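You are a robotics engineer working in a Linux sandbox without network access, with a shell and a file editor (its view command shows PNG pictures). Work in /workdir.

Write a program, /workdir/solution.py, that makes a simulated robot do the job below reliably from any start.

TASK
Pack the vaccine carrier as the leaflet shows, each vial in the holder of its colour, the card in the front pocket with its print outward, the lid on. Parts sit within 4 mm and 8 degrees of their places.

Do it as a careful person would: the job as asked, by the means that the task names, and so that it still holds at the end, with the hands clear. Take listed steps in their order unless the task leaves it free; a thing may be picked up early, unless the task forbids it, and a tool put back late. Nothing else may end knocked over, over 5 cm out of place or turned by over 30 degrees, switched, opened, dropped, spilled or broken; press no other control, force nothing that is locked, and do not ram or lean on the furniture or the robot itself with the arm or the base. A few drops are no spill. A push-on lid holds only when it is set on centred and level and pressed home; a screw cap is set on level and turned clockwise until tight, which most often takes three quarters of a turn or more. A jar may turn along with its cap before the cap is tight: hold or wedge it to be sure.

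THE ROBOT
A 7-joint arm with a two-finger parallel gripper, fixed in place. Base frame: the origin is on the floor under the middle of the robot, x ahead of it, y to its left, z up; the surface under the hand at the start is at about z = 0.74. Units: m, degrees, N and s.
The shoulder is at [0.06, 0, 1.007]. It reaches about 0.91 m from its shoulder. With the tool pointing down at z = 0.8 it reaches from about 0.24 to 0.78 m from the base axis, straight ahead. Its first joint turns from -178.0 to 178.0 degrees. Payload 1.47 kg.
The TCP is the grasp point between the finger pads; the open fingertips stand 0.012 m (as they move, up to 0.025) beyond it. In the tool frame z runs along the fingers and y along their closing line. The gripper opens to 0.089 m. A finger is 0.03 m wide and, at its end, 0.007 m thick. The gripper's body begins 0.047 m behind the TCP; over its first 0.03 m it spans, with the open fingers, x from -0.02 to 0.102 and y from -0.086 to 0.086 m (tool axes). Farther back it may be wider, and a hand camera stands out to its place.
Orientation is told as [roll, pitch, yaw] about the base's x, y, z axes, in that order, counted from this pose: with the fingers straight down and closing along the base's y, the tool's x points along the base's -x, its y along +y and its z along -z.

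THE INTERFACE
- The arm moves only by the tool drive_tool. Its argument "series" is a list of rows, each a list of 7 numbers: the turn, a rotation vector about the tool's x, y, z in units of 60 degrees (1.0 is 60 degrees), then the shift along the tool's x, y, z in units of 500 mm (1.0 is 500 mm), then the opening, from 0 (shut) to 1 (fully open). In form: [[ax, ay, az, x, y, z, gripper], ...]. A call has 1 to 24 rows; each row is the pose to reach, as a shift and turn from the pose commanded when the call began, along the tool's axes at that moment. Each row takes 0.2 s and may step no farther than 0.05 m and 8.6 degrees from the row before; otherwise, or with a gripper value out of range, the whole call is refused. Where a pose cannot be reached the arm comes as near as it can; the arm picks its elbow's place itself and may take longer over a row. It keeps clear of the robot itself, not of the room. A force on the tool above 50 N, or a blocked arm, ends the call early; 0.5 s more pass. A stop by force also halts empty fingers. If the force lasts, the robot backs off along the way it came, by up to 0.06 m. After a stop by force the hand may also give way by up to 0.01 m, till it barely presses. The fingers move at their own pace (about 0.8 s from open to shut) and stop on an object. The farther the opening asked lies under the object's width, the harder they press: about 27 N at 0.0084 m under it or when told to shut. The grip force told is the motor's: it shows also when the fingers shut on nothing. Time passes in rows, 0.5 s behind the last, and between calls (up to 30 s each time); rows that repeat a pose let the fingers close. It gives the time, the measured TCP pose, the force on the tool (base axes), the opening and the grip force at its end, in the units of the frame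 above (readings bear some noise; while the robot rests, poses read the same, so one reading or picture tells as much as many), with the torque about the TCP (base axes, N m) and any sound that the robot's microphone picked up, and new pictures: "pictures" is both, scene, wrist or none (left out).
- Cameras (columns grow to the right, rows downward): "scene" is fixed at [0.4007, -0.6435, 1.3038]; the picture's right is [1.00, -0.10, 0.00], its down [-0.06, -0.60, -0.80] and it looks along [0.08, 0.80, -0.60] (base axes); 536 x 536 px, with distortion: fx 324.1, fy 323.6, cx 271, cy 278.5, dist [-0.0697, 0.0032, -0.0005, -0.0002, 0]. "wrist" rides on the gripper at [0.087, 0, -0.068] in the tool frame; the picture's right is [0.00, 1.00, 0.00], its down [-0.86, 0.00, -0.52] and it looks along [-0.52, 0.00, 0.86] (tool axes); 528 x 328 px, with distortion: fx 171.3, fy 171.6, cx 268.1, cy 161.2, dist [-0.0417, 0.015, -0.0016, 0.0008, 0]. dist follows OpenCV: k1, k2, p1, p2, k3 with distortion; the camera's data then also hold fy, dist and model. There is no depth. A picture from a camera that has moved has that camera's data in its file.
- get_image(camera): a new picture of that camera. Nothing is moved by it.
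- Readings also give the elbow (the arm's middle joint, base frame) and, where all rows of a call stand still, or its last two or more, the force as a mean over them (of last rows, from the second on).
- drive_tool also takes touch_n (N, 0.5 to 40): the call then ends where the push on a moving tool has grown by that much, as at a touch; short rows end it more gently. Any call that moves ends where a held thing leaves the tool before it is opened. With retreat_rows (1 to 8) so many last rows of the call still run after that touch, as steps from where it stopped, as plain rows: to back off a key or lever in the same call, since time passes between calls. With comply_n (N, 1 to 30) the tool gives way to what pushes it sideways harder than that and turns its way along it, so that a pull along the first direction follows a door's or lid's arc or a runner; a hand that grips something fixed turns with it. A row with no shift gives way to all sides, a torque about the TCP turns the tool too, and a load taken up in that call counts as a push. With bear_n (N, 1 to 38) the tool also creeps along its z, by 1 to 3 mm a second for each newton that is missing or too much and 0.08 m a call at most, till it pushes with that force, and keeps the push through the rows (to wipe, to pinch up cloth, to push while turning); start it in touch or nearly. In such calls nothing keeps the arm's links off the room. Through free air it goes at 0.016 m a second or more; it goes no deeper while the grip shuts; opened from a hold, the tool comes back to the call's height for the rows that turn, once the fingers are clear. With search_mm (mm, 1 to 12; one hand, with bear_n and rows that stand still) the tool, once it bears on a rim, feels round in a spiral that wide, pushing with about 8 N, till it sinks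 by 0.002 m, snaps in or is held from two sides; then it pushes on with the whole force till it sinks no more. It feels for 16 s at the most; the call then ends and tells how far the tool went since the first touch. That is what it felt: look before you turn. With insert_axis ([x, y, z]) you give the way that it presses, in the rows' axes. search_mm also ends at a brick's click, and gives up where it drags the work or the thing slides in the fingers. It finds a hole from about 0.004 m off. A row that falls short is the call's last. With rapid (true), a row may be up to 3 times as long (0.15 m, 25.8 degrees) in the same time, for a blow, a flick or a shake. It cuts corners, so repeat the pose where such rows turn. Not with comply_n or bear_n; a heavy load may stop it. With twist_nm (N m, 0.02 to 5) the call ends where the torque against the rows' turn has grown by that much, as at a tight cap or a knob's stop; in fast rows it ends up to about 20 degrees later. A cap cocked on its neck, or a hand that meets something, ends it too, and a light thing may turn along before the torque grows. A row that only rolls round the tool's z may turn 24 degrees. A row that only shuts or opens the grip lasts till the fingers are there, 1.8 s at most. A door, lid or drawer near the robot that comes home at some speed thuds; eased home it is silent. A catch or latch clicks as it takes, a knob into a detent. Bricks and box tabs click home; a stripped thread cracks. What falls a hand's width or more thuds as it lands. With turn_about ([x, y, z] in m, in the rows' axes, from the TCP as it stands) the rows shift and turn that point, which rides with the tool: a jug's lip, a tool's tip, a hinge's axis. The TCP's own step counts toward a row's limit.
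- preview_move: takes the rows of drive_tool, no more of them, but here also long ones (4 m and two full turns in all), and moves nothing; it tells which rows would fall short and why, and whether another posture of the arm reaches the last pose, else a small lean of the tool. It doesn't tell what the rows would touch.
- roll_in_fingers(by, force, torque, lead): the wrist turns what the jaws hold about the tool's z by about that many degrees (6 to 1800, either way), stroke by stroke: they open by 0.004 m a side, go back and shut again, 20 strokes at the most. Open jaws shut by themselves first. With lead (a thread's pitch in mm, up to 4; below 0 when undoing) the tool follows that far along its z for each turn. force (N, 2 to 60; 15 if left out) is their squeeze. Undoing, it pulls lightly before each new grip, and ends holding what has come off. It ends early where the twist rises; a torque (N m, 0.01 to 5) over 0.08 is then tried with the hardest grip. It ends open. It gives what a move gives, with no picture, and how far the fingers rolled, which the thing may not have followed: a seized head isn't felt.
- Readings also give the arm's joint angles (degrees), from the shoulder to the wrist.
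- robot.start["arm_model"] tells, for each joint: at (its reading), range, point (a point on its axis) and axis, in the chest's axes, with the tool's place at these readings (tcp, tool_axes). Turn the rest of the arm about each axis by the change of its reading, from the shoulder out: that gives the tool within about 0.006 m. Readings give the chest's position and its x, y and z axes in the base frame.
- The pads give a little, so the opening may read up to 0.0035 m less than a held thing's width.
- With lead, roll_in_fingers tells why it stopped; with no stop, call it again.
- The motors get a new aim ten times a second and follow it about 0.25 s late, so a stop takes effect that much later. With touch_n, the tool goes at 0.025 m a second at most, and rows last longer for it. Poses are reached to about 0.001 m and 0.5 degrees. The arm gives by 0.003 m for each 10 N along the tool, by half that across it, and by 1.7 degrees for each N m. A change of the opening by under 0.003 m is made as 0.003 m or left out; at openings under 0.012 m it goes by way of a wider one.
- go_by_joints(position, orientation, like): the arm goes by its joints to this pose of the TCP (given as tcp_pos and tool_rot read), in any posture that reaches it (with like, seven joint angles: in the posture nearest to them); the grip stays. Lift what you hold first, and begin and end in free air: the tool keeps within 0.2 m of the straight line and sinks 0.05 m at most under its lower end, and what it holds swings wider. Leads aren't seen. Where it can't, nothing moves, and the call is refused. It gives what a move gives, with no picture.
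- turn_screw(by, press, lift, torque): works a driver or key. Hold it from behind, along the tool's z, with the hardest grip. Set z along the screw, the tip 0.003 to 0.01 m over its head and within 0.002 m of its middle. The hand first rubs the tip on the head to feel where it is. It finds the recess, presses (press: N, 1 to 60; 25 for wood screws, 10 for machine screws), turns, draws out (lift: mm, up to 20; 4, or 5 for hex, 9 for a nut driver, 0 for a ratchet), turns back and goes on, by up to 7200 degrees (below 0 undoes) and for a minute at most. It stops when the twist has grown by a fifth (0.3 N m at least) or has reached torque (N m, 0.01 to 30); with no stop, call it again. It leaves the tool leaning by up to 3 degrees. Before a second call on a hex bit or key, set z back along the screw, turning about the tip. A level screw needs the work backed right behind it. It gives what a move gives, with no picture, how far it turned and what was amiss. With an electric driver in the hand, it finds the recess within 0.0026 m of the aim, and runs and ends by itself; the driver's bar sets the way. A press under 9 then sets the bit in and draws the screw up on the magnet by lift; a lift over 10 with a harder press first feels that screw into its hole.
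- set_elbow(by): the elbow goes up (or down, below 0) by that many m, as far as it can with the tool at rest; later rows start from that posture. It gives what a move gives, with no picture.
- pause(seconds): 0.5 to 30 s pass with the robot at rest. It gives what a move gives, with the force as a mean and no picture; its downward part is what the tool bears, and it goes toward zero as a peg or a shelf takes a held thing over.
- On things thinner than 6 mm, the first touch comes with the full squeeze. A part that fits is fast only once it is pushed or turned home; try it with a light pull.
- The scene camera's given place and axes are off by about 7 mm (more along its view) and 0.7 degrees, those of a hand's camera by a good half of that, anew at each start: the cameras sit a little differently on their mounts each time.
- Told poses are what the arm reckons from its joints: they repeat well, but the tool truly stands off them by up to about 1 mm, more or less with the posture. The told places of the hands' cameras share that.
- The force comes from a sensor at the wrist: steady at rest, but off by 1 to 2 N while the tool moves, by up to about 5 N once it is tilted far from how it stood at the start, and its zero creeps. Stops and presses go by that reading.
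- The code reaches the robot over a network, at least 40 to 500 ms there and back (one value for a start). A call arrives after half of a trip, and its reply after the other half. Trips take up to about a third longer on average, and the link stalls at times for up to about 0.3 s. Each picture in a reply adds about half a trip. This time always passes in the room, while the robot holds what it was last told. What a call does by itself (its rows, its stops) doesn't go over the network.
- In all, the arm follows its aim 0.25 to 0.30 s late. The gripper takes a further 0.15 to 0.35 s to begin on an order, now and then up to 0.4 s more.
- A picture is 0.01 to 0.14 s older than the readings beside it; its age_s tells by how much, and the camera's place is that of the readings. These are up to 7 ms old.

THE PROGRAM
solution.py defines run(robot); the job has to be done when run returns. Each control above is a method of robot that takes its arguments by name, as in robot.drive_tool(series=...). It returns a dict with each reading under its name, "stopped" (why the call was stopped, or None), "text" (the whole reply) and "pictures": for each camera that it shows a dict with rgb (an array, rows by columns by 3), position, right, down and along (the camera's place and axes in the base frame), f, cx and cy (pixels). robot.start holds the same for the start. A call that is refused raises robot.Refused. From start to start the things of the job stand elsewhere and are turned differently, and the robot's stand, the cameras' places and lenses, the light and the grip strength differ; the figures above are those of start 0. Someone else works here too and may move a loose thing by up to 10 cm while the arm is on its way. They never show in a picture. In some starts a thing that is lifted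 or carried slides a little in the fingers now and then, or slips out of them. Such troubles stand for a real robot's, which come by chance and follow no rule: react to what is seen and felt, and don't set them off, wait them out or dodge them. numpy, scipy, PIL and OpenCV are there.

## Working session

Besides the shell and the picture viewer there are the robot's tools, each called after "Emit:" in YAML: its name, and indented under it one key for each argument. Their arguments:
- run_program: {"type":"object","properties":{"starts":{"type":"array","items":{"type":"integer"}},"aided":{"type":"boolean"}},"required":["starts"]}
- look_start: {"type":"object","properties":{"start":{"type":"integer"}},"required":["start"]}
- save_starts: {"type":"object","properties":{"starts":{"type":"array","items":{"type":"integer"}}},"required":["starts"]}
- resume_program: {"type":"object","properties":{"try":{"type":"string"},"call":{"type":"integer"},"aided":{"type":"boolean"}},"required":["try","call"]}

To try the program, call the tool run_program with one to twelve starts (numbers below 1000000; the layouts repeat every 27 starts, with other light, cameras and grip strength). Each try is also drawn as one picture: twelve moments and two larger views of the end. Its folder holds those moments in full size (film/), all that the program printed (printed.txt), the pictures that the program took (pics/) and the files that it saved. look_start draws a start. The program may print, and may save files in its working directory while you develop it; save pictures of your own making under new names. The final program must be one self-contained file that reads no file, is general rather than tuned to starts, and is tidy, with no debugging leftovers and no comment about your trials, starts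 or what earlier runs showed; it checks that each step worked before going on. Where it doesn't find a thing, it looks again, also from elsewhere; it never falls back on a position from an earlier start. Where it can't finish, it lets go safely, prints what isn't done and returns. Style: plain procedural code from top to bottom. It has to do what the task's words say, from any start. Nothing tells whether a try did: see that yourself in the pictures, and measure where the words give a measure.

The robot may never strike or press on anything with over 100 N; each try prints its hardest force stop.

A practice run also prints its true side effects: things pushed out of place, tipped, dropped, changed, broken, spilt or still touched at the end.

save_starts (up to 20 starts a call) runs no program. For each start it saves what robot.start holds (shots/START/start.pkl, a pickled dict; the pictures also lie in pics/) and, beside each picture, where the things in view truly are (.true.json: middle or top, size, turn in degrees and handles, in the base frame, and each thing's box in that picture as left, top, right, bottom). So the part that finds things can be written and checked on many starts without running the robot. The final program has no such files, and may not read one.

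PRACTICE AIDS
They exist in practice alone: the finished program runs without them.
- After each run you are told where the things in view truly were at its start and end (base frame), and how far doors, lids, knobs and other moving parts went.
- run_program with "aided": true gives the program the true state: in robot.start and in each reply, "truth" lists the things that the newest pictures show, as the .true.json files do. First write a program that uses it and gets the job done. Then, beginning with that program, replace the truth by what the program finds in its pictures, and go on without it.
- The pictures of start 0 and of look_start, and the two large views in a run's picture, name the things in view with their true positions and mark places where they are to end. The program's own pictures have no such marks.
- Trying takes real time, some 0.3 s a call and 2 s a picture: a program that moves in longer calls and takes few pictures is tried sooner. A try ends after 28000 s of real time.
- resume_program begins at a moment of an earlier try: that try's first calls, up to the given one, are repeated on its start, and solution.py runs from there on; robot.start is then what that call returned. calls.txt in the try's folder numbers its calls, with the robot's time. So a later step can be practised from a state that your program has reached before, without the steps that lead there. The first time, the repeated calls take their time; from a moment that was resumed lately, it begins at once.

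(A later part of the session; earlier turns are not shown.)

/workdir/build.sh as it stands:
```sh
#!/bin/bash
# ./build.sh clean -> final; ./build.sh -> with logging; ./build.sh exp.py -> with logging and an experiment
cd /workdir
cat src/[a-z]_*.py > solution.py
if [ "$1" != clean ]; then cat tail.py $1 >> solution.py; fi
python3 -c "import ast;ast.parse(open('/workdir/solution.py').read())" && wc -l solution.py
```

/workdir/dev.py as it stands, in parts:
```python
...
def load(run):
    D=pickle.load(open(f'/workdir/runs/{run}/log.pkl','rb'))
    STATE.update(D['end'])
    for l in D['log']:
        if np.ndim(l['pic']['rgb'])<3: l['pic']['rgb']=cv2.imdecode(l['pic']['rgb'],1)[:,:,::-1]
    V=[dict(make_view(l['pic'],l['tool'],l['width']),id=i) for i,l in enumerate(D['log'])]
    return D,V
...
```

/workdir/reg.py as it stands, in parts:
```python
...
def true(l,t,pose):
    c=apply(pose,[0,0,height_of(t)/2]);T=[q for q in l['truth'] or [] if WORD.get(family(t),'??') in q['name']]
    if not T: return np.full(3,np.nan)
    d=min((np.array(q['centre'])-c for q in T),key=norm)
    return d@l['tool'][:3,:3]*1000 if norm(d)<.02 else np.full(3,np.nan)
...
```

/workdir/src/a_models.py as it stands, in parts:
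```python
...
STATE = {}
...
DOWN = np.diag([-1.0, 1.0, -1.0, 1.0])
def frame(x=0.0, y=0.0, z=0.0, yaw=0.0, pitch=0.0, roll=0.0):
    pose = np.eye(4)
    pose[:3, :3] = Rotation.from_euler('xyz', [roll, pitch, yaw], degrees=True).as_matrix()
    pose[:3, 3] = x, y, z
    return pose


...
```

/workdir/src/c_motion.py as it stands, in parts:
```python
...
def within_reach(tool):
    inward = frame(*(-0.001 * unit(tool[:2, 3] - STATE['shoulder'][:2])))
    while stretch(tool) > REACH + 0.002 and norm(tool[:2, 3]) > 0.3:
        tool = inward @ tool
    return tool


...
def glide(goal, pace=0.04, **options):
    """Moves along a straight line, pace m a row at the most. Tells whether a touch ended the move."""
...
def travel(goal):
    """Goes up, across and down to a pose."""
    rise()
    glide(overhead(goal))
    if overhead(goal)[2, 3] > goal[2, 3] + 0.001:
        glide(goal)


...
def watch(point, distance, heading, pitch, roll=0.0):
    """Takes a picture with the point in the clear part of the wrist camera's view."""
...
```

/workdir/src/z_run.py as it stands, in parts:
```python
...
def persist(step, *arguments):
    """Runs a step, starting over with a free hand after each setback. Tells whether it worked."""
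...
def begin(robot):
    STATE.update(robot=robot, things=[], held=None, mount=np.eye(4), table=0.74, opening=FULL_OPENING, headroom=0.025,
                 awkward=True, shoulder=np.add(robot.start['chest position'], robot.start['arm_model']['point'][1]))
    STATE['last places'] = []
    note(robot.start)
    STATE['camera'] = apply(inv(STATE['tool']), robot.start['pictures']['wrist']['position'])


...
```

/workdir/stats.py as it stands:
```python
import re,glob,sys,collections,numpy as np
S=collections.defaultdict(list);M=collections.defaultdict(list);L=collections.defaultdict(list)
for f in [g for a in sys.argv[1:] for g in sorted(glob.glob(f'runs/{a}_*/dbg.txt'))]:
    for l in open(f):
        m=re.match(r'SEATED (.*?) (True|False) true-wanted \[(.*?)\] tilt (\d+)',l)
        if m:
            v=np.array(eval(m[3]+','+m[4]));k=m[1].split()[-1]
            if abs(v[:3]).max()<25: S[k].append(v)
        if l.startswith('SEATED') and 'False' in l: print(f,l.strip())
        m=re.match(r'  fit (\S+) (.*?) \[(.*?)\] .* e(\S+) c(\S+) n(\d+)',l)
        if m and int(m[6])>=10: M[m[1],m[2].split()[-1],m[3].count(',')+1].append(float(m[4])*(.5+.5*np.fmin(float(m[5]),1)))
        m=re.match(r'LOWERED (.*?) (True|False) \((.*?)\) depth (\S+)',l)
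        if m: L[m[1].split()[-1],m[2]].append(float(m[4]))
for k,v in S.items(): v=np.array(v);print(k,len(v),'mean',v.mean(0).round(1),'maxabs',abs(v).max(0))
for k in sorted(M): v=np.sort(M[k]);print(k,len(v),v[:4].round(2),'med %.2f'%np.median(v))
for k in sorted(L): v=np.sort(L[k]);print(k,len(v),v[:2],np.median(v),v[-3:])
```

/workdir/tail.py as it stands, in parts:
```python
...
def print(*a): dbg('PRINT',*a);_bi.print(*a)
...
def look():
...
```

Emit:
run_program:
  starts: [2043,2044,2045,2046,2047,2048,2049,2050,2051,2052,2037,2042]
  aided: true

```text
start 2043: the program ran to its end; ended at 961 s after 478 calls; force stops 0; side effects: none; picture: runs/048_start2043/film.png
truly, at the start (base frame, m): vaccine carrier middle [0.664, 0.099, 0.814], turned -88.0 degrees; coolant pack middle [0.522, -0.135, 0.799], turned -90.0 degrees; coolant pack middle [0.584, -0.135, 0.799], turned -90.0 degrees; coolant pack middle [0.646, -0.135, 0.799], turned -90.0 degrees; coolant pack middle [0.708, -0.135, 0.799], turned -90.0 degrees; green vial holder middle [0.539, 0.506, 0.758], turned -90.0 degrees; green-capped vial middle [0.484, 0.558, 0.767], turned -120.0 degrees; green-capped vial middle [0.485, 0.447, 0.767], turned -95.0 degrees; green-capped vial middle [0.485, 0.41, 0.767], turned -70.0 degrees; green-capped vial middle [0.485, 0.336, 0.767], turned -45.0 degrees; orange vial holder middle [0.54, 0.35, 0.758], turned -90.0 degrees; orange-capped vial middle [0.484, 0.521, 0.767], turned -120.0 degrees; orange-capped vial middle [0.485, 0.484, 0.767], turned -95.0 degrees; orange-capped vial middle [0.485, 0.373, 0.767], turned -70.0 degrees; orange-capped vial middle [0.485, 0.299, 0.767], turned -45.0 degrees; carrier thermometer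 middle [0.516, -0.24, 0.769], turned 102.0 degrees
truly, at the end (base frame, m): vaccine carrier middle [0.664, 0.099, 0.814], turned -88.0 degrees; record card middle [0.539, 0.094, 0.848], turned -88.0 degrees; carrier lid middle [0.667, 0.098, 0.911], turned -88.0 degrees
The carrier is packed.
END cpu 23 time 960.6 calls 478 pics 92

start 2044: the program ran to its end; ended at 1073 s after 480 calls; force stops 0; side effects: none; picture: runs/048_start2044/film.png
truly, at the start (base frame, m): vaccine carrier middle [0.679, 0.044, 0.814], turned -88.0 degrees; coolant pack middle [0.572, -0.185, 0.799], turned -90.0 degrees; coolant pack middle [0.634, -0.185, 0.799], turned -90.0 degrees; coolant pack middle [0.696, -0.185, 0.799], turned -90.0 degrees; coolant pack middle [0.758, -0.185, 0.799], turned -90.0 degrees; green vial holder middle [0.591, 0.439, 0.758], turned -89.0 degrees; green-capped vial middle [0.535, 0.49, 0.767], turned -119.0 degrees; green-capped vial middle [0.537, 0.379, 0.767], turned -94.0 degrees; green-capped vial middle [0.537, 0.342, 0.767], turned -69.0 degrees; green-capped vial middle [0.538, 0.268, 0.767], turned -44.0 degrees; orange vial holder middle [0.593, 0.283, 0.758], turned -89.0 degrees; orange-capped vial middle [0.536, 0.453, 0.767], turned -119.0 degrees; orange-capped vial middle [0.536, 0.416, 0.767], turned -94.0 degrees; orange-capped vial middle [0.538, 0.305, 0.767], turned -69.0 degrees; orange-capped vial middle [0.539, 0.231, 0.767], turned -44.0 degrees; carrier thermometer middle [0.613, -0.377, 0.769], turned -117.0 degrees
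truly, at the end (base frame, m): vaccine carrier middle [0.679, 0.044, 0.814], turned -88.0 degrees; record card middle [0.554, 0.041, 0.848], turned -88.0 degrees; carrier lid middle [0.682, 0.044, 0.911], turned -88.0 degrees
The carrier is packed.
END cpu 24 time 1073.3 calls 480 pics 93

start 2045: the program ran to its end; ended at 1046 s after 508 calls; force stops 0; side effects: none; picture: runs/048_start2045/film.png
truly, at the start (base frame, m): vaccine carrier middle [0.675, 0.156, 0.814], turned -91.0 degrees; coolant pack middle [0.572, -0.085, 0.799], turned -90.0 degrees; coolant pack middle [0.634, -0.085, 0.799], turned -90.0 degrees; coolant pack middle [0.696, -0.085, 0.799], turned -90.0 degrees; coolant pack middle [0.758, -0.085, 0.799], turned -90.0 degrees; green vial holder middle [0.585, 0.544, 0.758], turned -88.0 degrees; green-capped vial middle [0.528, 0.595, 0.767], turned -118.0 degrees; green-capped vial middle [0.531, 0.484, 0.767], turned -93.0 degrees; green-capped vial middle [0.532, 0.447, 0.767], turned -68.0 degrees; green-capped vial middle [0.535, 0.373, 0.767], turned -43.0 degrees; orange vial holder middle [0.589, 0.388, 0.758], turned -88.0 degrees; orange-capped vial middle [0.529, 0.558, 0.767], turned -118.0 degrees; orange-capped vial middle [0.53, 0.521, 0.767], turned -93.0 degrees; orange-capped vial middle [0.534, 0.41, 0.767], turned -68.0 degrees; orange-capped vial middle [0.536, 0.336, 0.767], turned -43.0 degrees; carrier thermometer middle [0.508, -0.114, 0.765], turned -97.0 degrees
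truly, at the end (base frame, m): vaccine carrier middle [0.675, 0.156, 0.814], turned -91.0 degrees; record card middle [0.55, 0.159, 0.848], turned -91.0 degrees; carrier lid middle [0.678, 0.156, 0.911], turned -91.0 degrees
Setback: the pack slipped out of the fingers.
The carrier is packed.
END cpu 23 time 1045.4 calls 507 pics 100

start 2046: the program ran to its end; ended at 978 s after 488 calls; force stops 0; side effects: none; picture: runs/048_start2046/film.png
truly, at the start (base frame, m): vaccine carrier middle [0.597, 0.099, 0.814], turned -93.0 degrees; coolant pack middle [0.522, -0.135, 0.799], turned -90.0 degrees; coolant pack middle [0.584, -0.135, 0.799], turned -90.0 degrees; coolant pack middle [0.646, -0.135, 0.799], turned -90.0 degrees; coolant pack middle [0.708, -0.135, 0.799], turned -90.0 degrees; green vial holder middle [0.532, 0.488, 0.758], turned -90.0 degrees; green-capped vial middle [0.477, 0.54, 0.767], turned -120.0 degrees; green-capped vial middle [0.477, 0.429, 0.767], turned -95.0 degrees; green-capped vial middle [0.477, 0.392, 0.767], turned -70.0 degrees; green-capped vial middle [0.477, 0.318, 0.767], turned -45.0 degrees; orange vial holder middle [0.532, 0.332, 0.758], turned -90.0 degrees; orange-capped vial middle [0.477, 0.503, 0.767], turned -120.0 degrees; orange-capped vial middle [0.477, 0.466, 0.767], turned -95.0 degrees; orange-capped vial middle [0.477, 0.355, 0.767], turned -70.0 degrees; orange-capped vial middle [0.477, 0.281, 0.767], turned -45.0 degrees; carrier thermometer middle [0.563, -0.255, 0.769], turned -90.0 degrees
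truly, at the end (base frame, m): vaccine carrier middle [0.597, 0.099, 0.814], turned -93.0 degrees; record card middle [0.472, 0.106, 0.848], turned -93.0 degrees; carrier lid middle [0.6, 0.099, 0.911], turned -94.0 degrees
The carrier is packed.
END cpu 23 time 977.5 calls 488 pics 94

start 2047: the program ran to its end; ended at 977 s after 482 calls; force stops 0; side effects: none; picture: runs/048_start2047/film.png
truly, at the start (base frame, m): vaccine carrier middle [0.661, 0.054, 0.814], turned -91.0 degrees; coolant pack middle [0.522, -0.185, 0.799], turned -90.0 degrees; coolant pack middle [0.584, -0.185, 0.799], turned -90.0 degrees; coolant pack middle [0.646, -0.185, 0.799], turned -90.0 degrees; coolant pack middle [0.708, -0.185, 0.799], turned -90.0 degrees; green vial holder middle [0.541, 0.454, 0.758], turned -91.0 degrees; green-capped vial middle [0.486, 0.507, 0.767], turned -121.0 degrees; green-capped vial middle [0.484, 0.396, 0.767], turned -96.0 degrees; green-capped vial middle [0.484, 0.359, 0.767], turned -71.0 degrees; green-capped vial middle [0.482, 0.285, 0.767], turned -46.0 degrees; orange vial holder middle [0.538, 0.298, 0.758], turned -91.0 degrees; orange-capped vial middle [0.486, 0.47, 0.767], turned -121.0 degrees; orange-capped vial middle [0.485, 0.433, 0.767], turned -96.0 degrees; orange-capped vial middle [0.483, 0.322, 0.767], turned -71.0 degrees; orange-capped vial middle [0.482, 0.248, 0.767], turned -46.0 degrees; carrier thermometer middle [0.563, -0.305, 0.769], turned -90.0 degrees
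truly, at the end (base frame, m): vaccine carrier middle [0.661, 0.054, 0.814], turned -91.0 degrees; record card middle [0.536, 0.055, 0.848], turned -91.0 degrees; carrier lid middle [0.664, 0.054, 0.911], turned -91.0 degrees
The carrier is packed.
END cpu 23 time 977.3 calls 482 pics 92

start 2048: the program ran to its end; ended at 1076 s after 508 calls; force stops 0; side effects: none; picture: runs/048_start2048/film.png
truly, at the start (base frame, m): vaccine carrier middle [0.704, 0.1, 0.814], turned -86.0 degrees; coolant pack middle [0.572, -0.135, 0.799], turned -90.0 degrees; coolant pack middle [0.634, -0.135, 0.799], turned -90.0 degrees; coolant pack middle [0.696, -0.135, 0.799], turned -90.0 degrees; coolant pack middle [0.758, -0.135, 0.799], turned -90.0 degrees; green vial holder middle [0.582, 0.488, 0.758], turned -90.0 degrees; green-capped vial middle [0.527, 0.54, 0.767], turned -120.0 degrees; green-capped vial middle [0.527, 0.429, 0.767], turned -95.0 degrees; green-capped vial middle [0.527, 0.392, 0.767], turned -70.0 degrees; green-capped vial middle [0.527, 0.318, 0.767], turned -45.0 degrees; orange vial holder middle [0.582, 0.332, 0.758], turned -90.0 degrees; orange-capped vial middle [0.527, 0.503, 0.767], turned -120.0 degrees; orange-capped vial middle [0.527, 0.466, 0.767], turned -95.0 degrees; orange-capped vial middle [0.527, 0.355, 0.767], turned -70.0 degrees; orange-capped vial middle [0.527, 0.281, 0.767], turned -45.0 degrees; carrier thermometer middle [0.557, -0.248, 0.769], turned 108.0 degrees
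truly, at the end (base frame, m): vaccine carrier middle [0.704, 0.101, 0.814], turned -86.0 degrees; record card middle [0.581, 0.092, 0.848], turned -86.0 degrees; carrier lid middle [0.707, 0.101, 0.911], turned -86.0 degrees
Setback: the card slipped out of the fingers.
The carrier is packed.
END cpu 23 time 1075.9 calls 508 pics 100

start 2049: the program ran to its end; ended at 968 s after 480 calls; force stops 0; side effects: none; picture: runs/048_start2049/film.png
truly, at the start (base frame, m): vaccine carrier middle [0.672, 0.045, 0.814], turned -89.0 degrees; coolant pack middle [0.523, -0.186, 0.799], turned -91.0 degrees; coolant pack middle [0.585, -0.187, 0.799], turned -91.0 degrees; coolant pack middle [0.647, -0.188, 0.799], turned -91.0 degrees; coolant pack middle [0.709, -0.189, 0.799], turned -91.0 degrees; green vial holder middle [0.525, 0.447, 0.758], turned -85.0 degrees; green-capped vial middle [0.466, 0.494, 0.767], turned -115.0 degrees; green-capped vial middle [0.476, 0.383, 0.767], turned -90.0 degrees; green-capped vial middle [0.479, 0.346, 0.767], turned -65.0 degrees; green-capped vial middle [0.486, 0.273, 0.767], turned -40.0 degrees; orange vial holder middle [0.539, 0.292, 0.758], turned -85.0 degrees; orange-capped vial middle [0.469, 0.457, 0.767], turned -115.0 degrees; orange-capped vial middle [0.473, 0.42, 0.767], turned -90.0 degrees; orange-capped vial middle [0.483, 0.31, 0.767], turned -65.0 degrees; orange-capped vial middle [0.489, 0.236, 0.767], turned -40.0 degrees; carrier thermometer middle [0.561, -0.306, 0.769], turned -91.0 degrees
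truly, at the end (base frame, m): vaccine carrier middle [0.671, 0.045, 0.814], turned -89.0 degrees; record card middle [0.546, 0.044, 0.848], turned -89.0 degrees; carrier lid middle [0.674, 0.045, 0.911], turned -89.0 degrees
The carrier is packed.
END cpu 22 time 967.3 calls 480 pics 92

start 2050: the program ran to its end; ended at 917 s after 474 calls; force stops 0; side effects: none; picture: runs/048_start2050/film.png
truly, at the start (base frame, m): vaccine carrier middle [0.612, 0.196, 0.814], turned -86.0 degrees; coolant pack middle [0.472, -0.035, 0.799], turned -90.0 degrees; coolant pack middle [0.534, -0.035, 0.799], turned -90.0 degrees; coolant pack middle [0.596, -0.035, 0.799], turned -90.0 degrees; coolant pack middle [0.658, -0.035, 0.799], turned -90.0 degrees; green vial holder middle [0.48, 0.61, 0.758], turned -88.0 degrees; green-capped vial middle [0.424, 0.661, 0.767], turned -118.0 degrees; green-capped vial middle [0.427, 0.55, 0.767], turned -93.0 degrees; green-capped vial middle [0.428, 0.513, 0.767], turned -68.0 degrees; green-capped vial middle [0.43, 0.439, 0.767], turned -43.0 degrees; orange vial holder middle [0.485, 0.454, 0.758], turned -88.0 degrees; orange-capped vial middle [0.425, 0.624, 0.767], turned -118.0 degrees; orange-capped vial middle [0.426, 0.587, 0.767], turned -93.0 degrees; orange-capped vial middle [0.429, 0.476, 0.767], turned -68.0 degrees; orange-capped vial middle [0.431, 0.402, 0.767], turned -43.0 degrees; carrier thermometer middle [0.491, -0.159, 0.769], turned 165.0 degrees
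truly, at the end (base frame, m): vaccine carrier middle [0.612, 0.196, 0.814], turned -86.0 degrees; record card middle [0.489, 0.185, 0.848], turned -85.0 degrees; carrier lid middle [0.615, 0.196, 0.911], turned -86.0 degrees; coolant tray middle [0.565, -0.115, 0.757], turned -90.0 degrees
The carrier is packed.
END cpu 23 time 917.3 calls 474 pics 92

start 2051: the program ran to its end; ended at 956 s after 501 calls; force stops 0; side effects: none; picture: runs/048_start2051/film.png
truly, at the start (base frame, m): vaccine carrier middle [0.721, 0.1, 0.814], turned -90.0 degrees; coolant pack middle [0.572, -0.135, 0.799], turned -90.0 degrees; coolant pack middle [0.634, -0.135, 0.799], turned -90.0 degrees; coolant pack middle [0.696, -0.135, 0.799], turned -90.0 degrees; coolant pack middle [0.758, -0.135, 0.799], turned -90.0 degrees; green vial holder middle [0.589, 0.523, 0.758], turned -94.0 degrees; green-capped vial middle [0.538, 0.578, 0.767], turned -124.0 degrees; green-capped vial middle [0.531, 0.467, 0.767], turned -99.0 degrees; green-capped vial middle [0.528, 0.431, 0.767], turned -74.0 degrees; green-capped vial middle [0.523, 0.357, 0.767], turned -49.0 degrees; orange vial holder middle [0.579, 0.367, 0.758], turned -94.0 degrees; orange-capped vial middle [0.535, 0.541, 0.767], turned -124.0 degrees; orange-capped vial middle [0.533, 0.504, 0.767], turned -99.0 degrees; orange-capped vial middle [0.526, 0.394, 0.767], turned -74.0 degrees; orange-capped vial middle [0.521, 0.32, 0.767], turned -49.0 degrees; carrier thermometer middle [0.5, -0.266, 0.765], turned -41.0 degrees
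truly, at the end (base frame, m): vaccine carrier middle [0.721, 0.1, 0.814], turned -90.0 degrees; record card middle [0.596, 0.098, 0.848], turned -90.0 degrees; carrier lid middle [0.724, 0.1, 0.911], turned -90.0 degrees
Setback: the cover is not where it was.
The carrier is packed.
END cpu 22 time 955.8 calls 501 pics 99

start 2052: the program ran to its end; ended at 1009 s after 489 calls; force stops 0; side effects: none; picture: runs/048_start2052/film.png
truly, at the start (base frame, m): vaccine carrier middle [0.613, 0.043, 0.814], turned -89.0 degrees; coolant pack middle [0.471, -0.181, 0.799], turned -90.0 degrees; coolant pack middle [0.533, -0.181, 0.799], turned -90.0 degrees; coolant pack middle [0.595, -0.181, 0.799], turned -90.0 degrees; coolant pack middle [0.657, -0.181, 0.799], turned -90.0 degrees; green vial holder middle [0.494, 0.451, 0.758], turned -92.0 degrees; green-capped vial middle [0.441, 0.505, 0.767], turned -122.0 degrees; green-capped vial middle [0.436, 0.395, 0.767], turned -97.0 degrees; green-capped vial middle [0.435, 0.358, 0.767], turned -72.0 degrees; green-capped vial middle [0.432, 0.284, 0.767], turned -47.0 degrees; orange vial holder middle [0.487, 0.295, 0.758], turned -92.0 degrees; orange-capped vial middle [0.439, 0.468, 0.767], turned -122.0 degrees; orange-capped vial middle [0.438, 0.432, 0.767], turned -97.0 degrees; orange-capped vial middle [0.433, 0.321, 0.767], turned -72.0 degrees; orange-capped vial middle [0.43, 0.247, 0.767], turned -47.0 degrees; carrier thermometer middle [0.512, -0.301, 0.769], turned -90.0 degrees
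truly, at the end (base frame, m): vaccine carrier middle [0.613, 0.043, 0.814], turned -89.0 degrees; record card middle [0.488, 0.041, 0.848], turned -89.0 degrees; carrier lid middle [0.615, 0.043, 0.911], turned -89.0 degrees
The carrier is packed.
END cpu 24 time 1008.9 calls 489 pics 94

start 2037: the program ran to its end; ended at 1050 s after 484 calls; force stops 0; side effects: none; picture: runs/048_start2037/film.png
truly, at the start (base frame, m): vaccine carrier middle [0.65, 0.098, 0.814], turned -93.0 degrees; coolant pack middle [0.522, -0.135, 0.799], turned -90.0 degrees; coolant pack middle [0.584, -0.135, 0.799], turned -90.0 degrees; coolant pack middle [0.646, -0.135, 0.799], turned -90.0 degrees; coolant pack middle [0.708, -0.135, 0.799], turned -90.0 degrees; green vial holder middle [0.545, 0.499, 0.758], turned -90.0 degrees; green-capped vial middle [0.49, 0.551, 0.767], turned -120.0 degrees; green-capped vial middle [0.491, 0.44, 0.767], turned -95.0 degrees; green-capped vial middle [0.491, 0.403, 0.767], turned -70.0 degrees; green-capped vial middle [0.491, 0.329, 0.767], turned -45.0 degrees; orange vial holder middle [0.546, 0.343, 0.758], turned -90.0 degrees; orange-capped vial middle [0.49, 0.514, 0.767], turned -120.0 degrees; orange-capped vial middle [0.49, 0.477, 0.767], turned -95.0 degrees; orange-capped vial middle [0.491, 0.366, 0.767], turned -70.0 degrees; orange-capped vial middle [0.491, 0.292, 0.767], turned -45.0 degrees; carrier thermometer middle [0.563, -0.255, 0.769], turned -90.0 degrees
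truly, at the end (base frame, m): vaccine carrier middle [0.65, 0.097, 0.814], turned -93.0 degrees; record card middle [0.527, 0.104, 0.848], turned -93.0 degrees; carrier lid middle [0.653, 0.097, 0.911], turned -93.0 degrees
The carrier is packed.
END cpu 25 time 1049.8 calls 484 pics 97

start 2042: the program ran to its end; ended at 1072 s after 505 calls; force stops 0; side effects: none; picture: runs/048_start2042/film.png
truly, at the start (base frame, m): vaccine carrier middle [0.6, 0.096, 0.814], turned -88.0 degrees; coolant pack middle [0.472, -0.135, 0.799], turned -90.0 degrees; coolant pack middle [0.534, -0.135, 0.799], turned -90.0 degrees; coolant pack middle [0.596, -0.135, 0.799], turned -90.0 degrees; coolant pack middle [0.658, -0.135, 0.799], turned -90.0 degrees; green vial holder middle [0.483, 0.483, 0.758], turned -92.0 degrees; green-capped vial middle [0.43, 0.537, 0.767], turned -122.0 degrees; green-capped vial middle [0.426, 0.426, 0.767], turned -97.0 degrees; green-capped vial middle [0.425, 0.389, 0.767], turned -72.0 degrees; green-capped vial middle [0.422, 0.316, 0.767], turned -47.0 degrees; orange vial holder middle [0.477, 0.327, 0.758], turned -92.0 degrees; orange-capped vial middle [0.429, 0.5, 0.767], turned -122.0 degrees; orange-capped vial middle [0.427, 0.463, 0.767], turned -97.0 degrees; orange-capped vial middle [0.423, 0.353, 0.767], turned -72.0 degrees; orange-capped vial middle [0.42, 0.279, 0.767], turned -47.0 degrees; carrier thermometer middle [0.504, -0.241, 0.769], turned -164.0 degrees
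truly, at the end (base frame, m): vaccine carrier middle [0.6, 0.096, 0.814], turned -88.0 degrees; record card middle [0.477, 0.092, 0.848], turned -88.0 degrees; carrier lid middle [0.603, 0.097, 0.911], turned -87.0 degrees
Setback: the card slipped out of the fingers.
The carrier is packed.
END cpu 25 time 1072.2 calls 505 pics 99
```

```bash
cd /workdir && python3 stats.py 048; ls v | head -50; ls *.py | tr '\n' ' '
```

```text
holder 24 mean [0.1 0.1 0.8 0. ] maxabs [1.7 2.2 1.5 0. ]
vial 96 mean [ 0.  -0.1 -0.1  0. ] maxabs [2.7 3.6 1.1 0. ]
thermometer 12 mean [0.2 0.1 0.6 0. ] maxabs [1.5 1.5 1.3 0. ]
pack 48 mean [ 0.2  0.1 -0.4  0. ] maxabs [2.2 1.7 1.  0. ]
cover 3 mean [ 0.6 -0.1  0.1  0. ] maxabs [1.  0.3 0.4 0. ]
card 3 mean [ 0.5 -0.9 -0.3  1.3] maxabs [0.8 1.5 0.7 2. ]
lid 6 mean [ 0.   0.5 -0.3  0. ] maxabs [1.  1.1 0.7 0. ]
('find_carrier', 'carrier', 6) 48 [0.75 0.82 0.83 0.84] med 0.94
('fit_held', 'cover', 1) 18 [0.74 0.77 0.78 0.79] med 0.83
('fit_held', 'holder', 1) 25 [0.83 0.89 0.89 0.9 ] med 0.94
('fit_held', 'lid', 1) 19 [0.86 0.88 0.88 0.88] med 0.93
('fit_held', 'thermometer', 1) 13 [0.69 0.69 0.74 0.75] med 0.81
('pick', 'card', 1) 14 [0.82 0.84 0.86 0.86] med 0.91
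('pick', 'cover', 1) 13 [0.28 0.74 0.74 0.76] med 0.85
('pick', 'holder', 1) 24 [0.88 0.92 0.93 0.93] med 0.99
('pick', 'lid', 1) 12 [0.86 0.88 0.91 0.92] med 0.95
('pick', 'pack', 1) 49 [0.57 0.64 0.65 0.67] med 0.82
('pick', 'thermometer', 1) 12 [0.7  0.84 0.88 0.9 ] med 0.94
('pick', 'vial', 1) 96 [0.72 0.75 0.77 0.77] med 0.87
('refit', 'card', 1) 14 [0.55 0.68 0.8  0.82] med 0.89
('refit', 'card', 2) 14 [0.7  0.78 0.82 0.85] med 0.90
('refit', 'cover', 1) 13 [0.66 0.71 0.86 0.88] med 0.91
('refit', 'cover', 2) 12 [0.66 0.69 0.82 0.83] med 0.86
('refit', 'holder', 1) 137 [0.71 0.77 0.79 0.8 ] med 0.99
('refit', 'holder', 2) 24 [0.85 0.93 0.94 0.94] med 0.99
('refit', 'lid', 1) 12 [0.99 0.99 1.   1.  ] med 1.00
('refit', 'lid', 2) 12 [0.89 0.93 0.95 0.95] med 0.96
('refit', 'pack', 1) 49 [0.58 0.65 0.68 0.69] med 0.85
('refit', 'pack', 2) 49 [0.63 0.64 0.64 0.65] med 0.80
('refit', 'thermometer', 1) 12 [0.84 0.96 0.96 0.98] med 1.00
('refit', 'thermometer', 2) 12 [0.72 0.88 0.89 0.89] med 0.92
('refit', 'vial', 1) 96 [0.68 0.7  0.7  0.72] med 0.83
('refit', 'vial', 2) 96 [0.73 0.74 0.74 0.76] med 0.85
('seated', 'card', 1) 12 [0.94 0.94 0.94 0.97] med 0.98
('seated', 'cover', 1) 12 [0.89 0.9  0.93 0.93] med 0.94
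('seated', 'holder', 1) 24 [0.95 0.95 0.96 0.96] med 0.99
('seated', 'lid', 1) 24 [0.77 0.77 0.89 0.92] med 0.97
('seated', 'pack', 1) 48 [0.77 0.78 0.8  0.8 ] med 0.92
('seated', 'pack', 2) 1 [0.76] med 0.76
('seated', 'thermometer', 1) 12 [0.82 0.86 0.88 0.88] med 0.97
('seated', 'vial', 1) 96 [0.58 0.59 0.59 0.59] med 0.85
('track_carrier', 'carrier', 1) 429 [0.57 0.63 0.72 0.72] med 1.00
('track_carrier', 'carrier', 3) 1 [0.88] med 0.88
('card', 'True') 12 [2.  2.2] 3.6 [ 5.4  5.5 12.4]
('cover', 'True') 12 [14.1 14.9] 15.2 [15.6 15.7 15.7]
('holder', 'False') 1 [11.1] 11.1 [11.1]
('holder', 'True') 24 [1.1 1.2] 1.65 [2.1 2.2 6.2]
('lid', 'True') 12 [-0.6 -0.5] -0.35 [0.  0.1 1.1]
('pack', 'True') 48 [-2.1 -1.6] -0.25 [3.8 5.4 5.4]
('thermometer', 'True') 12 [-0.5 -0.4] 0.45 [0.8 1.3 1.4]
('vial', 'True') 96 [-2.2 -1.9] 0.1 [2.8 3.4 4.7]
a.png
b.png
base.py dev.py ed.py exp1.py exp10.py exp11.py exp12.py exp13.py exp2.py exp20.py exp3.py exp4.py exp5.py exp6.py exp7.py exp8.py exp9.py geo.py holds.py m1.py m2.py m3.py m4.py m5.py mc.py meas.py montage.py reach.py reg.py show.py sol_021.py solution.py states.py stats.py t1.py t10.py t11.py t12.py t13.py t14.py t15.py t16.py t17.py t18.py t19.py t2.py t20.py t21.py t22.py t23.py t24.py t25.py t26.py t27.py t28.py t29.py t3.py t30.py t31.py t32.py t33.py t34.py t35.py t36.py t37.py t38.py t39.py t4.py t40.py t41.py t42.py t43.py t44.py t45.py t46.py t47.py t5.py t6.py t7.py t8.py t9.py tail.py vw.py 
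```

```bash
cd /workdir && cat montage.py; ls runs | head -40 | tr '\n' ' '; cat > t48.py <<'E'
from dev import *
ims=[]
for r in sorted(glob.glob('runs/048_*')):
    D=pickle.load(open(r+'/log.pkl','rb'))
    im=cv2.imdecode(D['log'][0]['pic']['rgb'],1)
    ims.append(cv2.resize(im[0:190,90:370],None,fx=1.6,fy=1.6,interpolation=cv2.INTER_CUBIC))
cv2.imwrite('v/a.png',np.vstack([np.hstack(ims[i:i+4]) for i in (0,4,8)]))
E
python3 t48.py
```

```text
import sys,cv2,numpy as np
def montage(files,out,cols,scale=1.0):
    ims=[cv2.imread(f) if isinstance(f,str) else f for f in files]
    ims=[cv2.resize(i,None,fx=scale,fy=scale,interpolation=cv2.INTER_CUBIC if scale>1 else cv2.INTER_AREA) for i in ims]
    h=max(i.shape[0] for i in ims);w=max(i.shape[1] for i in ims)
    rows=(len(ims)+cols-1)//cols
    M=np.zeros((rows*h,cols*w,3),np.uint8)
    for k,i in enumerate(ims):
        M[k//cols*h:k//cols*h+i.shape[0],k%cols*w:k%cols*w+i.shape[1]]=i
    cv2.imwrite(out,M)
if __name__=='__main__':
    montage(sys.argv[4:],sys.argv[1],int(sys.argv[2]),float(sys.argv[3]))
002_start1 004_start2 005_start2 006_start2 007_start2 008_start4 009_start0 009_start3 010_start0 011_start12 011_start17 011_start21 011_start3 011_start4 011_start7 012_start3 012_start4 013_start3 013_start4 014_start3 014_start4 015_start4 016_start10 016_start21 016_start5 016_start6 016_start8 016_start9 017_start10 017_start11 017_start13 017_start14 017_start21 017_start9 018_start10 018_start4 019_start10 019_start4 019_start6 019_start9 
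```

View /workdir/v/a.png

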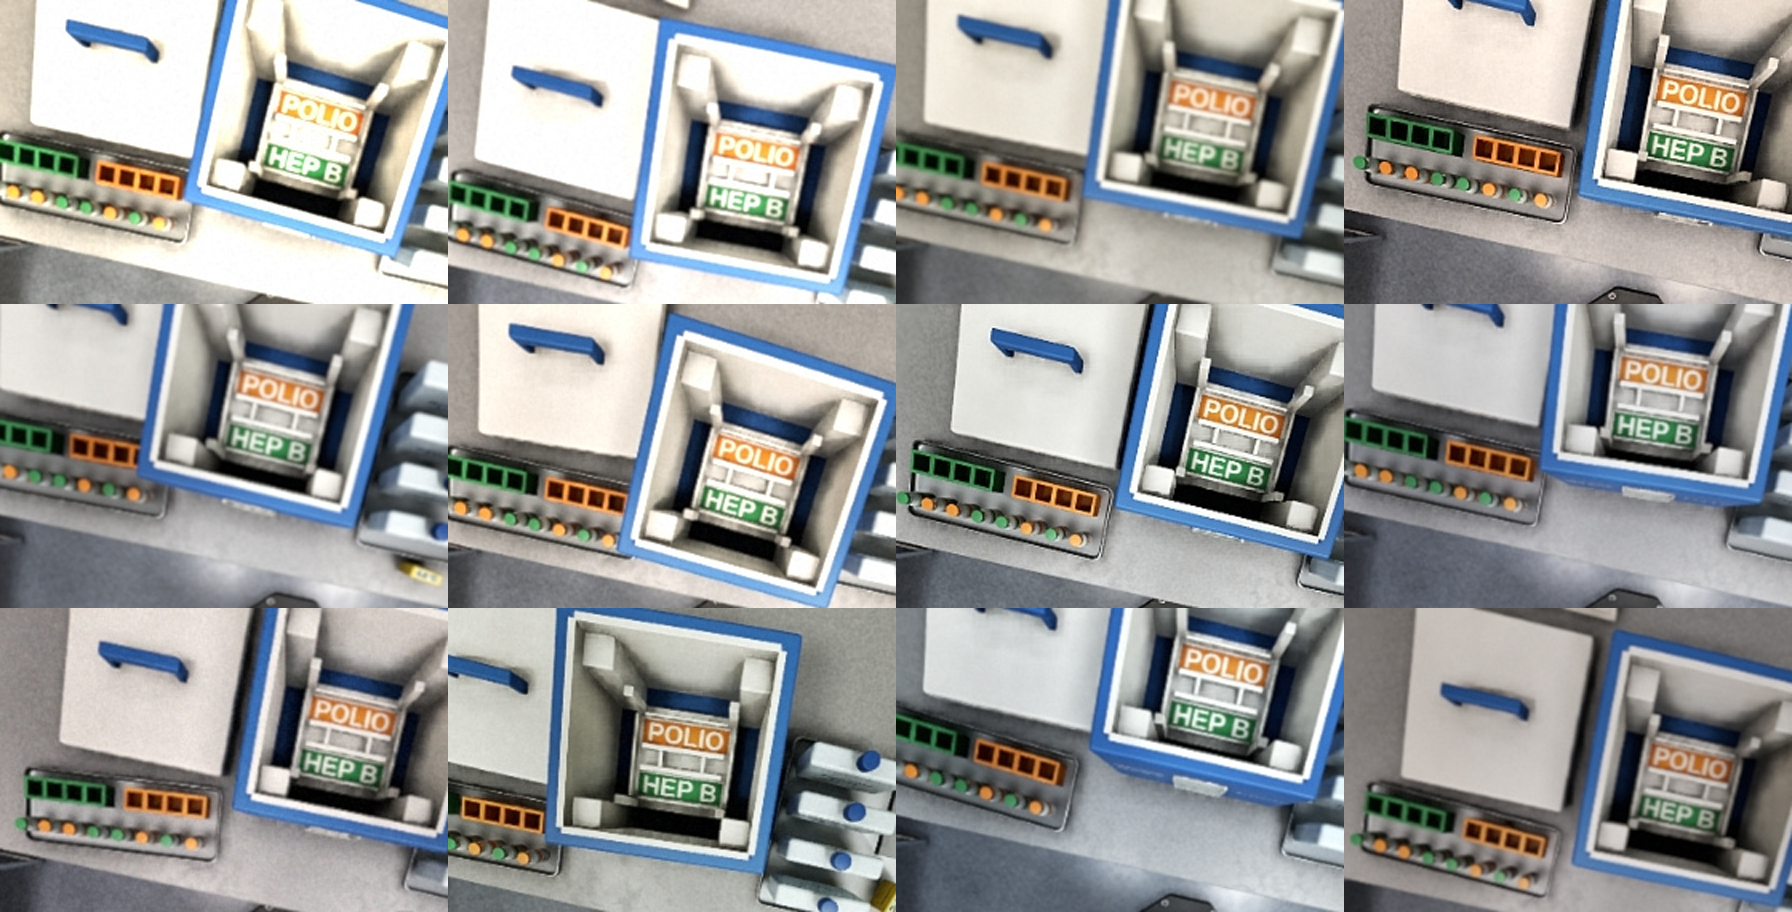

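```bash
cd /workdir && cat > exp21.py <<'E'
def experiment(robot):
    begin(robot);persist(find_carrier)
    c=STATE['carrier']['pose'][:3,3]
    for dy in .2,.32:
        travel(within_reach(frame(c[0]+.04,c[1]+dy,.95,180,60)@DOWN));look()
        glide(within_reach(frame(c[0]+.13,c[1]+dy,.90,180,70)@DOWN));look()
        glide(within_reach(frame(c[0]+.04,c[1]+dy,.95,180,60)@DOWN))
E
ls runs/002_start1/pics runs/004_start2/pics | head -30; python3 - <<'E'
import glob,json
for f in glob.glob('/workdir/shots/*/pics/*.true.json'):
    T=json.load(open(f));T=T['things'] if isinstance(T,dict) else T
    for t in T:
        if 'leaf' in t['name']: print(f,t);raise SystemExit
E
```

```text
runs/002_start1/pics:
000_scene.png
000_wrist.pngls: cannot access 'runs/004_start2/pics': No such file or directory
```

```bash
cd /workdir && cat > exp21.py <<'E'
def experiment(robot):
    begin(robot);persist(find_carrier)
    c=STATE['carrier']['pose'][:3,3]
    watch(np.array([c[0]+.27,c[1]+.27,.87]),.26,180,55)
    watch(np.array([c[0]+.27,c[1]+.27,.87]),.20,180,55)
E
./build.sh exp21.py
```

```text
1456 solution.py
```

Emit:
run_program:
  starts: [2050,2052,2046,2029]
  aided: true

```text
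start 2050: the program ran to its end; ended at 41 s after 20 calls; force stops 0; side effects: none; picture: runs/049_start2050/film.png
truly, at the start (base frame, m): vaccine carrier middle [0.612, 0.196, 0.814], turned -86.0 degrees; coolant pack middle [0.472, -0.035, 0.799], turned -90.0 degrees; coolant pack middle [0.534, -0.035, 0.799], turned -90.0 degrees; coolant pack middle [0.596, -0.035, 0.799], turned -90.0 degrees; coolant pack middle [0.658, -0.035, 0.799], turned -90.0 degrees; green vial holder middle [0.48, 0.61, 0.758], turned -88.0 degrees; green-capped vial middle [0.424, 0.661, 0.767], turned -118.0 degrees; green-capped vial middle [0.427, 0.55, 0.767], turned -93.0 degrees; green-capped vial middle [0.428, 0.513, 0.767], turned -68.0 degrees; green-capped vial middle [0.43, 0.439, 0.767], turned -43.0 degrees; orange vial holder middle [0.485, 0.454, 0.758], turned -88.0 degrees; orange-capped vial middle [0.425, 0.624, 0.767], turned -118.0 degrees; orange-capped vial middle [0.426, 0.587, 0.767], turned -93.0 degrees; orange-capped vial middle [0.429, 0.476, 0.767], turned -68.0 degrees; orange-capped vial middle [0.431, 0.402, 0.767], turned -43.0 degrees; carrier thermometer middle [0.491, -0.159, 0.769], turned 165.0 degrees
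truly, at the end (base frame, m): vaccine carrier middle [0.612, 0.196, 0.814], turned -86.0 degrees; coolant pack middle [0.472, -0.035, 0.799], turned -90.0 degrees; coolant pack middle [0.534, -0.035, 0.799], turned -90.0 degrees; coolant pack middle [0.596, -0.035, 0.799], turned -90.0 degrees; coolant pack middle [0.658, -0.035, 0.799], turned -90.0 degrees; green vial holder middle [0.48, 0.61, 0.758], turned -88.0 degrees; green-capped vial middle [0.427, 0.55, 0.767], turned -93.0 degrees; green-capped vial middle [0.428, 0.513, 0.767], turned -68.0 degrees; green-capped vial middle [0.43, 0.439, 0.767], turned -43.0 degrees; orange vial holder middle [0.485, 0.454, 0.758], turned -88.0 degrees; orange-capped vial middle [0.429, 0.476, 0.767], turned -68.0 degrees; orange-capped vial middle [0.431, 0.402, 0.767], turned -43.0 degrees; carrier thermometer middle [0.491, -0.159, 0.769], turned 165.0 degrees; foam cover middle [0.62, -0.195, 0.76], turned -90.0 degrees; record card middle [0.465, -0.215, 0.799], turned -90.0 degrees; carrier lid middle [0.67, 0.49, 0.773], turned -90.0 degrees
END cpu 1 time 40.5 calls 20 pics 8

start 2052: the program ran to its end; ended at 44 s after 20 calls; force stops 0; side effects: none; picture: runs/049_start2052/film.png
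truly, at the start (base frame, m): vaccine carrier middle [0.613, 0.043, 0.814], turned -89.0 degrees; coolant pack middle [0.471, -0.181, 0.799], turned -90.0 degrees; coolant pack middle [0.533, -0.181, 0.799], turned -90.0 degrees; coolant pack middle [0.595, -0.181, 0.799], turned -90.0 degrees; coolant pack middle [0.657, -0.181, 0.799], turned -90.0 degrees; green vial holder middle [0.494, 0.451, 0.758], turned -92.0 degrees; green-capped vial middle [0.441, 0.505, 0.767], turned -122.0 degrees; green-capped vial middle [0.436, 0.395, 0.767], turned -97.0 degrees; green-capped vial middle [0.435, 0.358, 0.767], turned -72.0 degrees; green-capped vial middle [0.432, 0.284, 0.767], turned -47.0 degrees; orange vial holder middle [0.487, 0.295, 0.758], turned -92.0 degrees; orange-capped vial middle [0.439, 0.468, 0.767], turned -122.0 degrees; orange-capped vial middle [0.438, 0.432, 0.767], turned -97.0 degrees; orange-capped vial middle [0.433, 0.321, 0.767], turned -72.0 degrees; orange-capped vial middle [0.43, 0.247, 0.767], turned -47.0 degrees; carrier thermometer middle [0.512, -0.301, 0.769], turned -90.0 degrees
truly, at the end (base frame, m): vaccine carrier middle [0.613, 0.043, 0.814], turned -89.0 degrees; coolant pack middle [0.471, -0.181, 0.799], turned -90.0 degrees; coolant pack middle [0.533, -0.181, 0.799], turned -90.0 degrees; coolant pack middle [0.595, -0.181, 0.799], turned -90.0 degrees; coolant pack middle [0.657, -0.181, 0.799], turned -90.0 degrees; green vial holder middle [0.494, 0.451, 0.758], turned -92.0 degrees; green-capped vial middle [0.441, 0.505, 0.767], turned -122.0 degrees; green-capped vial middle [0.436, 0.395, 0.767], turned -97.0 degrees; green-capped vial middle [0.435, 0.358, 0.767], turned -72.0 degrees; green-capped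 vial middle [0.432, 0.284, 0.767], turned -47.0 degrees; orange vial holder middle [0.487, 0.295, 0.758], turned -92.0 degrees; orange-capped vial middle [0.439, 0.468, 0.767], turned -122.0 degrees; orange-capped vial middle [0.438, 0.432, 0.767], turned -97.0 degrees; orange-capped vial middle [0.433, 0.321, 0.767], turned -72.0 degrees; orange-capped vial middle [0.43, 0.247, 0.767], turned -47.0 degrees; carrier thermometer middle [0.512, -0.301, 0.769], turned -90.0 degrees
END cpu 1 time 43.6 calls 20 pics 8

start 2046: the program ran to its end; ended at 42 s after 20 calls; force stops 0; side effects: none; picture: runs/049_start2046/film.png
truly, at the start (base frame, m): vaccine carrier middle [0.597, 0.099, 0.814], turned -93.0 degrees; coolant pack middle [0.522, -0.135, 0.799], turned -90.0 degrees; coolant pack middle [0.584, -0.135, 0.799], turned -90.0 degrees; coolant pack middle [0.646, -0.135, 0.799], turned -90.0 degrees; coolant pack middle [0.708, -0.135, 0.799], turned -90.0 degrees; green vial holder middle [0.532, 0.488, 0.758], turned -90.0 degrees; green-capped vial middle [0.477, 0.54, 0.767], turned -120.0 degrees; green-capped vial middle [0.477, 0.429, 0.767], turned -95.0 degrees; green-capped vial middle [0.477, 0.392, 0.767], turned -70.0 degrees; green-capped vial middle [0.477, 0.318, 0.767], turned -45.0 degrees; orange vial holder middle [0.532, 0.332, 0.758], turned -90.0 degrees; orange-capped vial middle [0.477, 0.503, 0.767], turned -120.0 degrees; orange-capped vial middle [0.477, 0.466, 0.767], turned -95.0 degrees; orange-capped vial middle [0.477, 0.355, 0.767], turned -70.0 degrees; orange-capped vial middle [0.477, 0.281, 0.767], turned -45.0 degrees; carrier thermometer middle [0.563, -0.255, 0.769], turned -90.0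 degrees
truly, at the end (base frame, m): vaccine carrier middle [0.597, 0.099, 0.814], turned -93.0 degrees; coolant pack middle [0.522, -0.135, 0.799], turned -90.0 degrees; coolant pack middle [0.584, -0.135, 0.799], turned -90.0 degrees; coolant pack middle [0.646, -0.135, 0.799], turned -90.0 degrees; coolant pack middle [0.708, -0.135, 0.799], turned -90.0 degrees; green vial holder middle [0.532, 0.488, 0.758], turned -90.0 degrees; green-capped vial middle [0.477, 0.54, 0.767], turned -120.0 degrees; green-capped vial middle [0.477, 0.429, 0.767], turned -95.0 degrees; green-capped vial middle [0.477, 0.392, 0.767], turned -70.0 degrees; green-capped vial middle [0.477, 0.318, 0.767], turned -45.0 degrees; orange vial holder middle [0.532, 0.332, 0.758], turned -90.0 degrees; orange-capped vial middle [0.477, 0.503, 0.767], turned -120.0 degrees; orange-capped vial middle [0.477, 0.466, 0.767], turned -95.0 degrees; orange-capped vial middle [0.477, 0.355, 0.767], turned -70.0 degrees; orange-capped vial middle [0.477, 0.281, 0.767], turned -45.0 degrees; carrier thermometer middle [0.563, -0.255, 0.769], turned -90.0 degrees
END cpu 1 time 42.1 calls 20 pics 8

start 2029: the program ran to its end; ended at 46 s after 20 calls; force stops 0; side effects: none; picture: runs/049_start2029/film.png
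truly, at the start (base frame, m): vaccine carrier middle [0.572, 0.148, 0.814], turned -88.0 degrees; coolant pack middle [0.422, -0.085, 0.799], turned -90.0 degrees; coolant pack middle [0.484, -0.085, 0.799], turned -90.0 degrees; coolant pack middle [0.546, -0.085, 0.799], turned -90.0 degrees; coolant pack middle [0.608, -0.085, 0.799], turned -90.0 degrees; green vial holder middle [0.432, 0.538, 0.758], turned -90.0 degrees; green-capped vial middle [0.377, 0.479, 0.767], turned -95.0 degrees; green-capped vial middle [0.377, 0.442, 0.767], turned -70.0 degrees; green-capped vial middle [0.377, 0.368, 0.767], turned -45.0 degrees; orange vial holder middle [0.432, 0.382, 0.758], turned -90.0 degrees; orange-capped vial middle [0.377, 0.553, 0.767], turned -120.0 degrees; orange-capped vial middle [0.377, 0.516, 0.767], turned -95.0 degrees; orange-capped vial middle [0.377, 0.405, 0.767], turned -70.0 degrees; orange-capped vial middle [0.377, 0.331, 0.767], turned -45.0 degrees; carrier thermometer middle [0.463, -0.205, 0.769], turned -90.0 degrees; foam cover middle [0.57, -0.245, 0.76], turned -90.0 degrees
truly, at the end (base frame, m): vaccine carrier middle [0.572, 0.148, 0.814], turned -88.0 degrees; coolant pack middle [0.422, -0.085, 0.799], turned -90.0 degrees; coolant pack middle [0.484, -0.085, 0.799], turned -90.0 degrees; coolant pack middle [0.546, -0.085, 0.799], turned -90.0 degrees; coolant pack middle [0.608, -0.085, 0.799], turned -90.0 degrees; green vial holder middle [0.432, 0.538, 0.758], turned -90.0 degrees; green-capped vial middle [0.377, 0.368, 0.767], turned -45.0 degrees; orange vial holder middle [0.432, 0.382, 0.758], turned -90.0 degrees; orange-capped vial middle [0.377, 0.331, 0.767], turned -45.0 degrees; carrier thermometer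 middle [0.463, -0.205, 0.769], turned -90.0 degrees; foam cover middle [0.57, -0.245, 0.76], turned -90.0 degrees; record card middle [0.415, -0.265, 0.799], turned -90.0 degrees; carrier lid middle [0.615, 0.427, 0.773], turned -177.0 degrees; carrier leaflet middle [0.876, 0.462, 0.873], turned -94.0 degrees; vial tray middle [0.405, 0.46, 0.746], turned -90.0 degrees; health booklet middle [1.084, 0.374, 1.128], turned -90.0 degrees
END cpu 1 time 45.6 calls 20 pics 8
```

```bash
cd /workdir && ./build.sh && cat > t48.py <<'E'
from dev import *
ims=[]
for r in sorted(glob.glob('runs/049_*')):
    D=pickle.load(open(r+'/log.pkl','rb'))
    im=cv2.imdecode(D['log'][-1]['pic']['rgb'],1)
    ims.append(cv2.resize(im[0:220,90:440],None,fx=2.7,fy=2.7,interpolation=cv2.INTER_CUBIC))
cv2.imwrite('v/a.png',np.vstack([np.hstack(ims[i:i+2]) for i in (0,2)]))
E
python3 t48.py
```

```text
1451 solution.py
```

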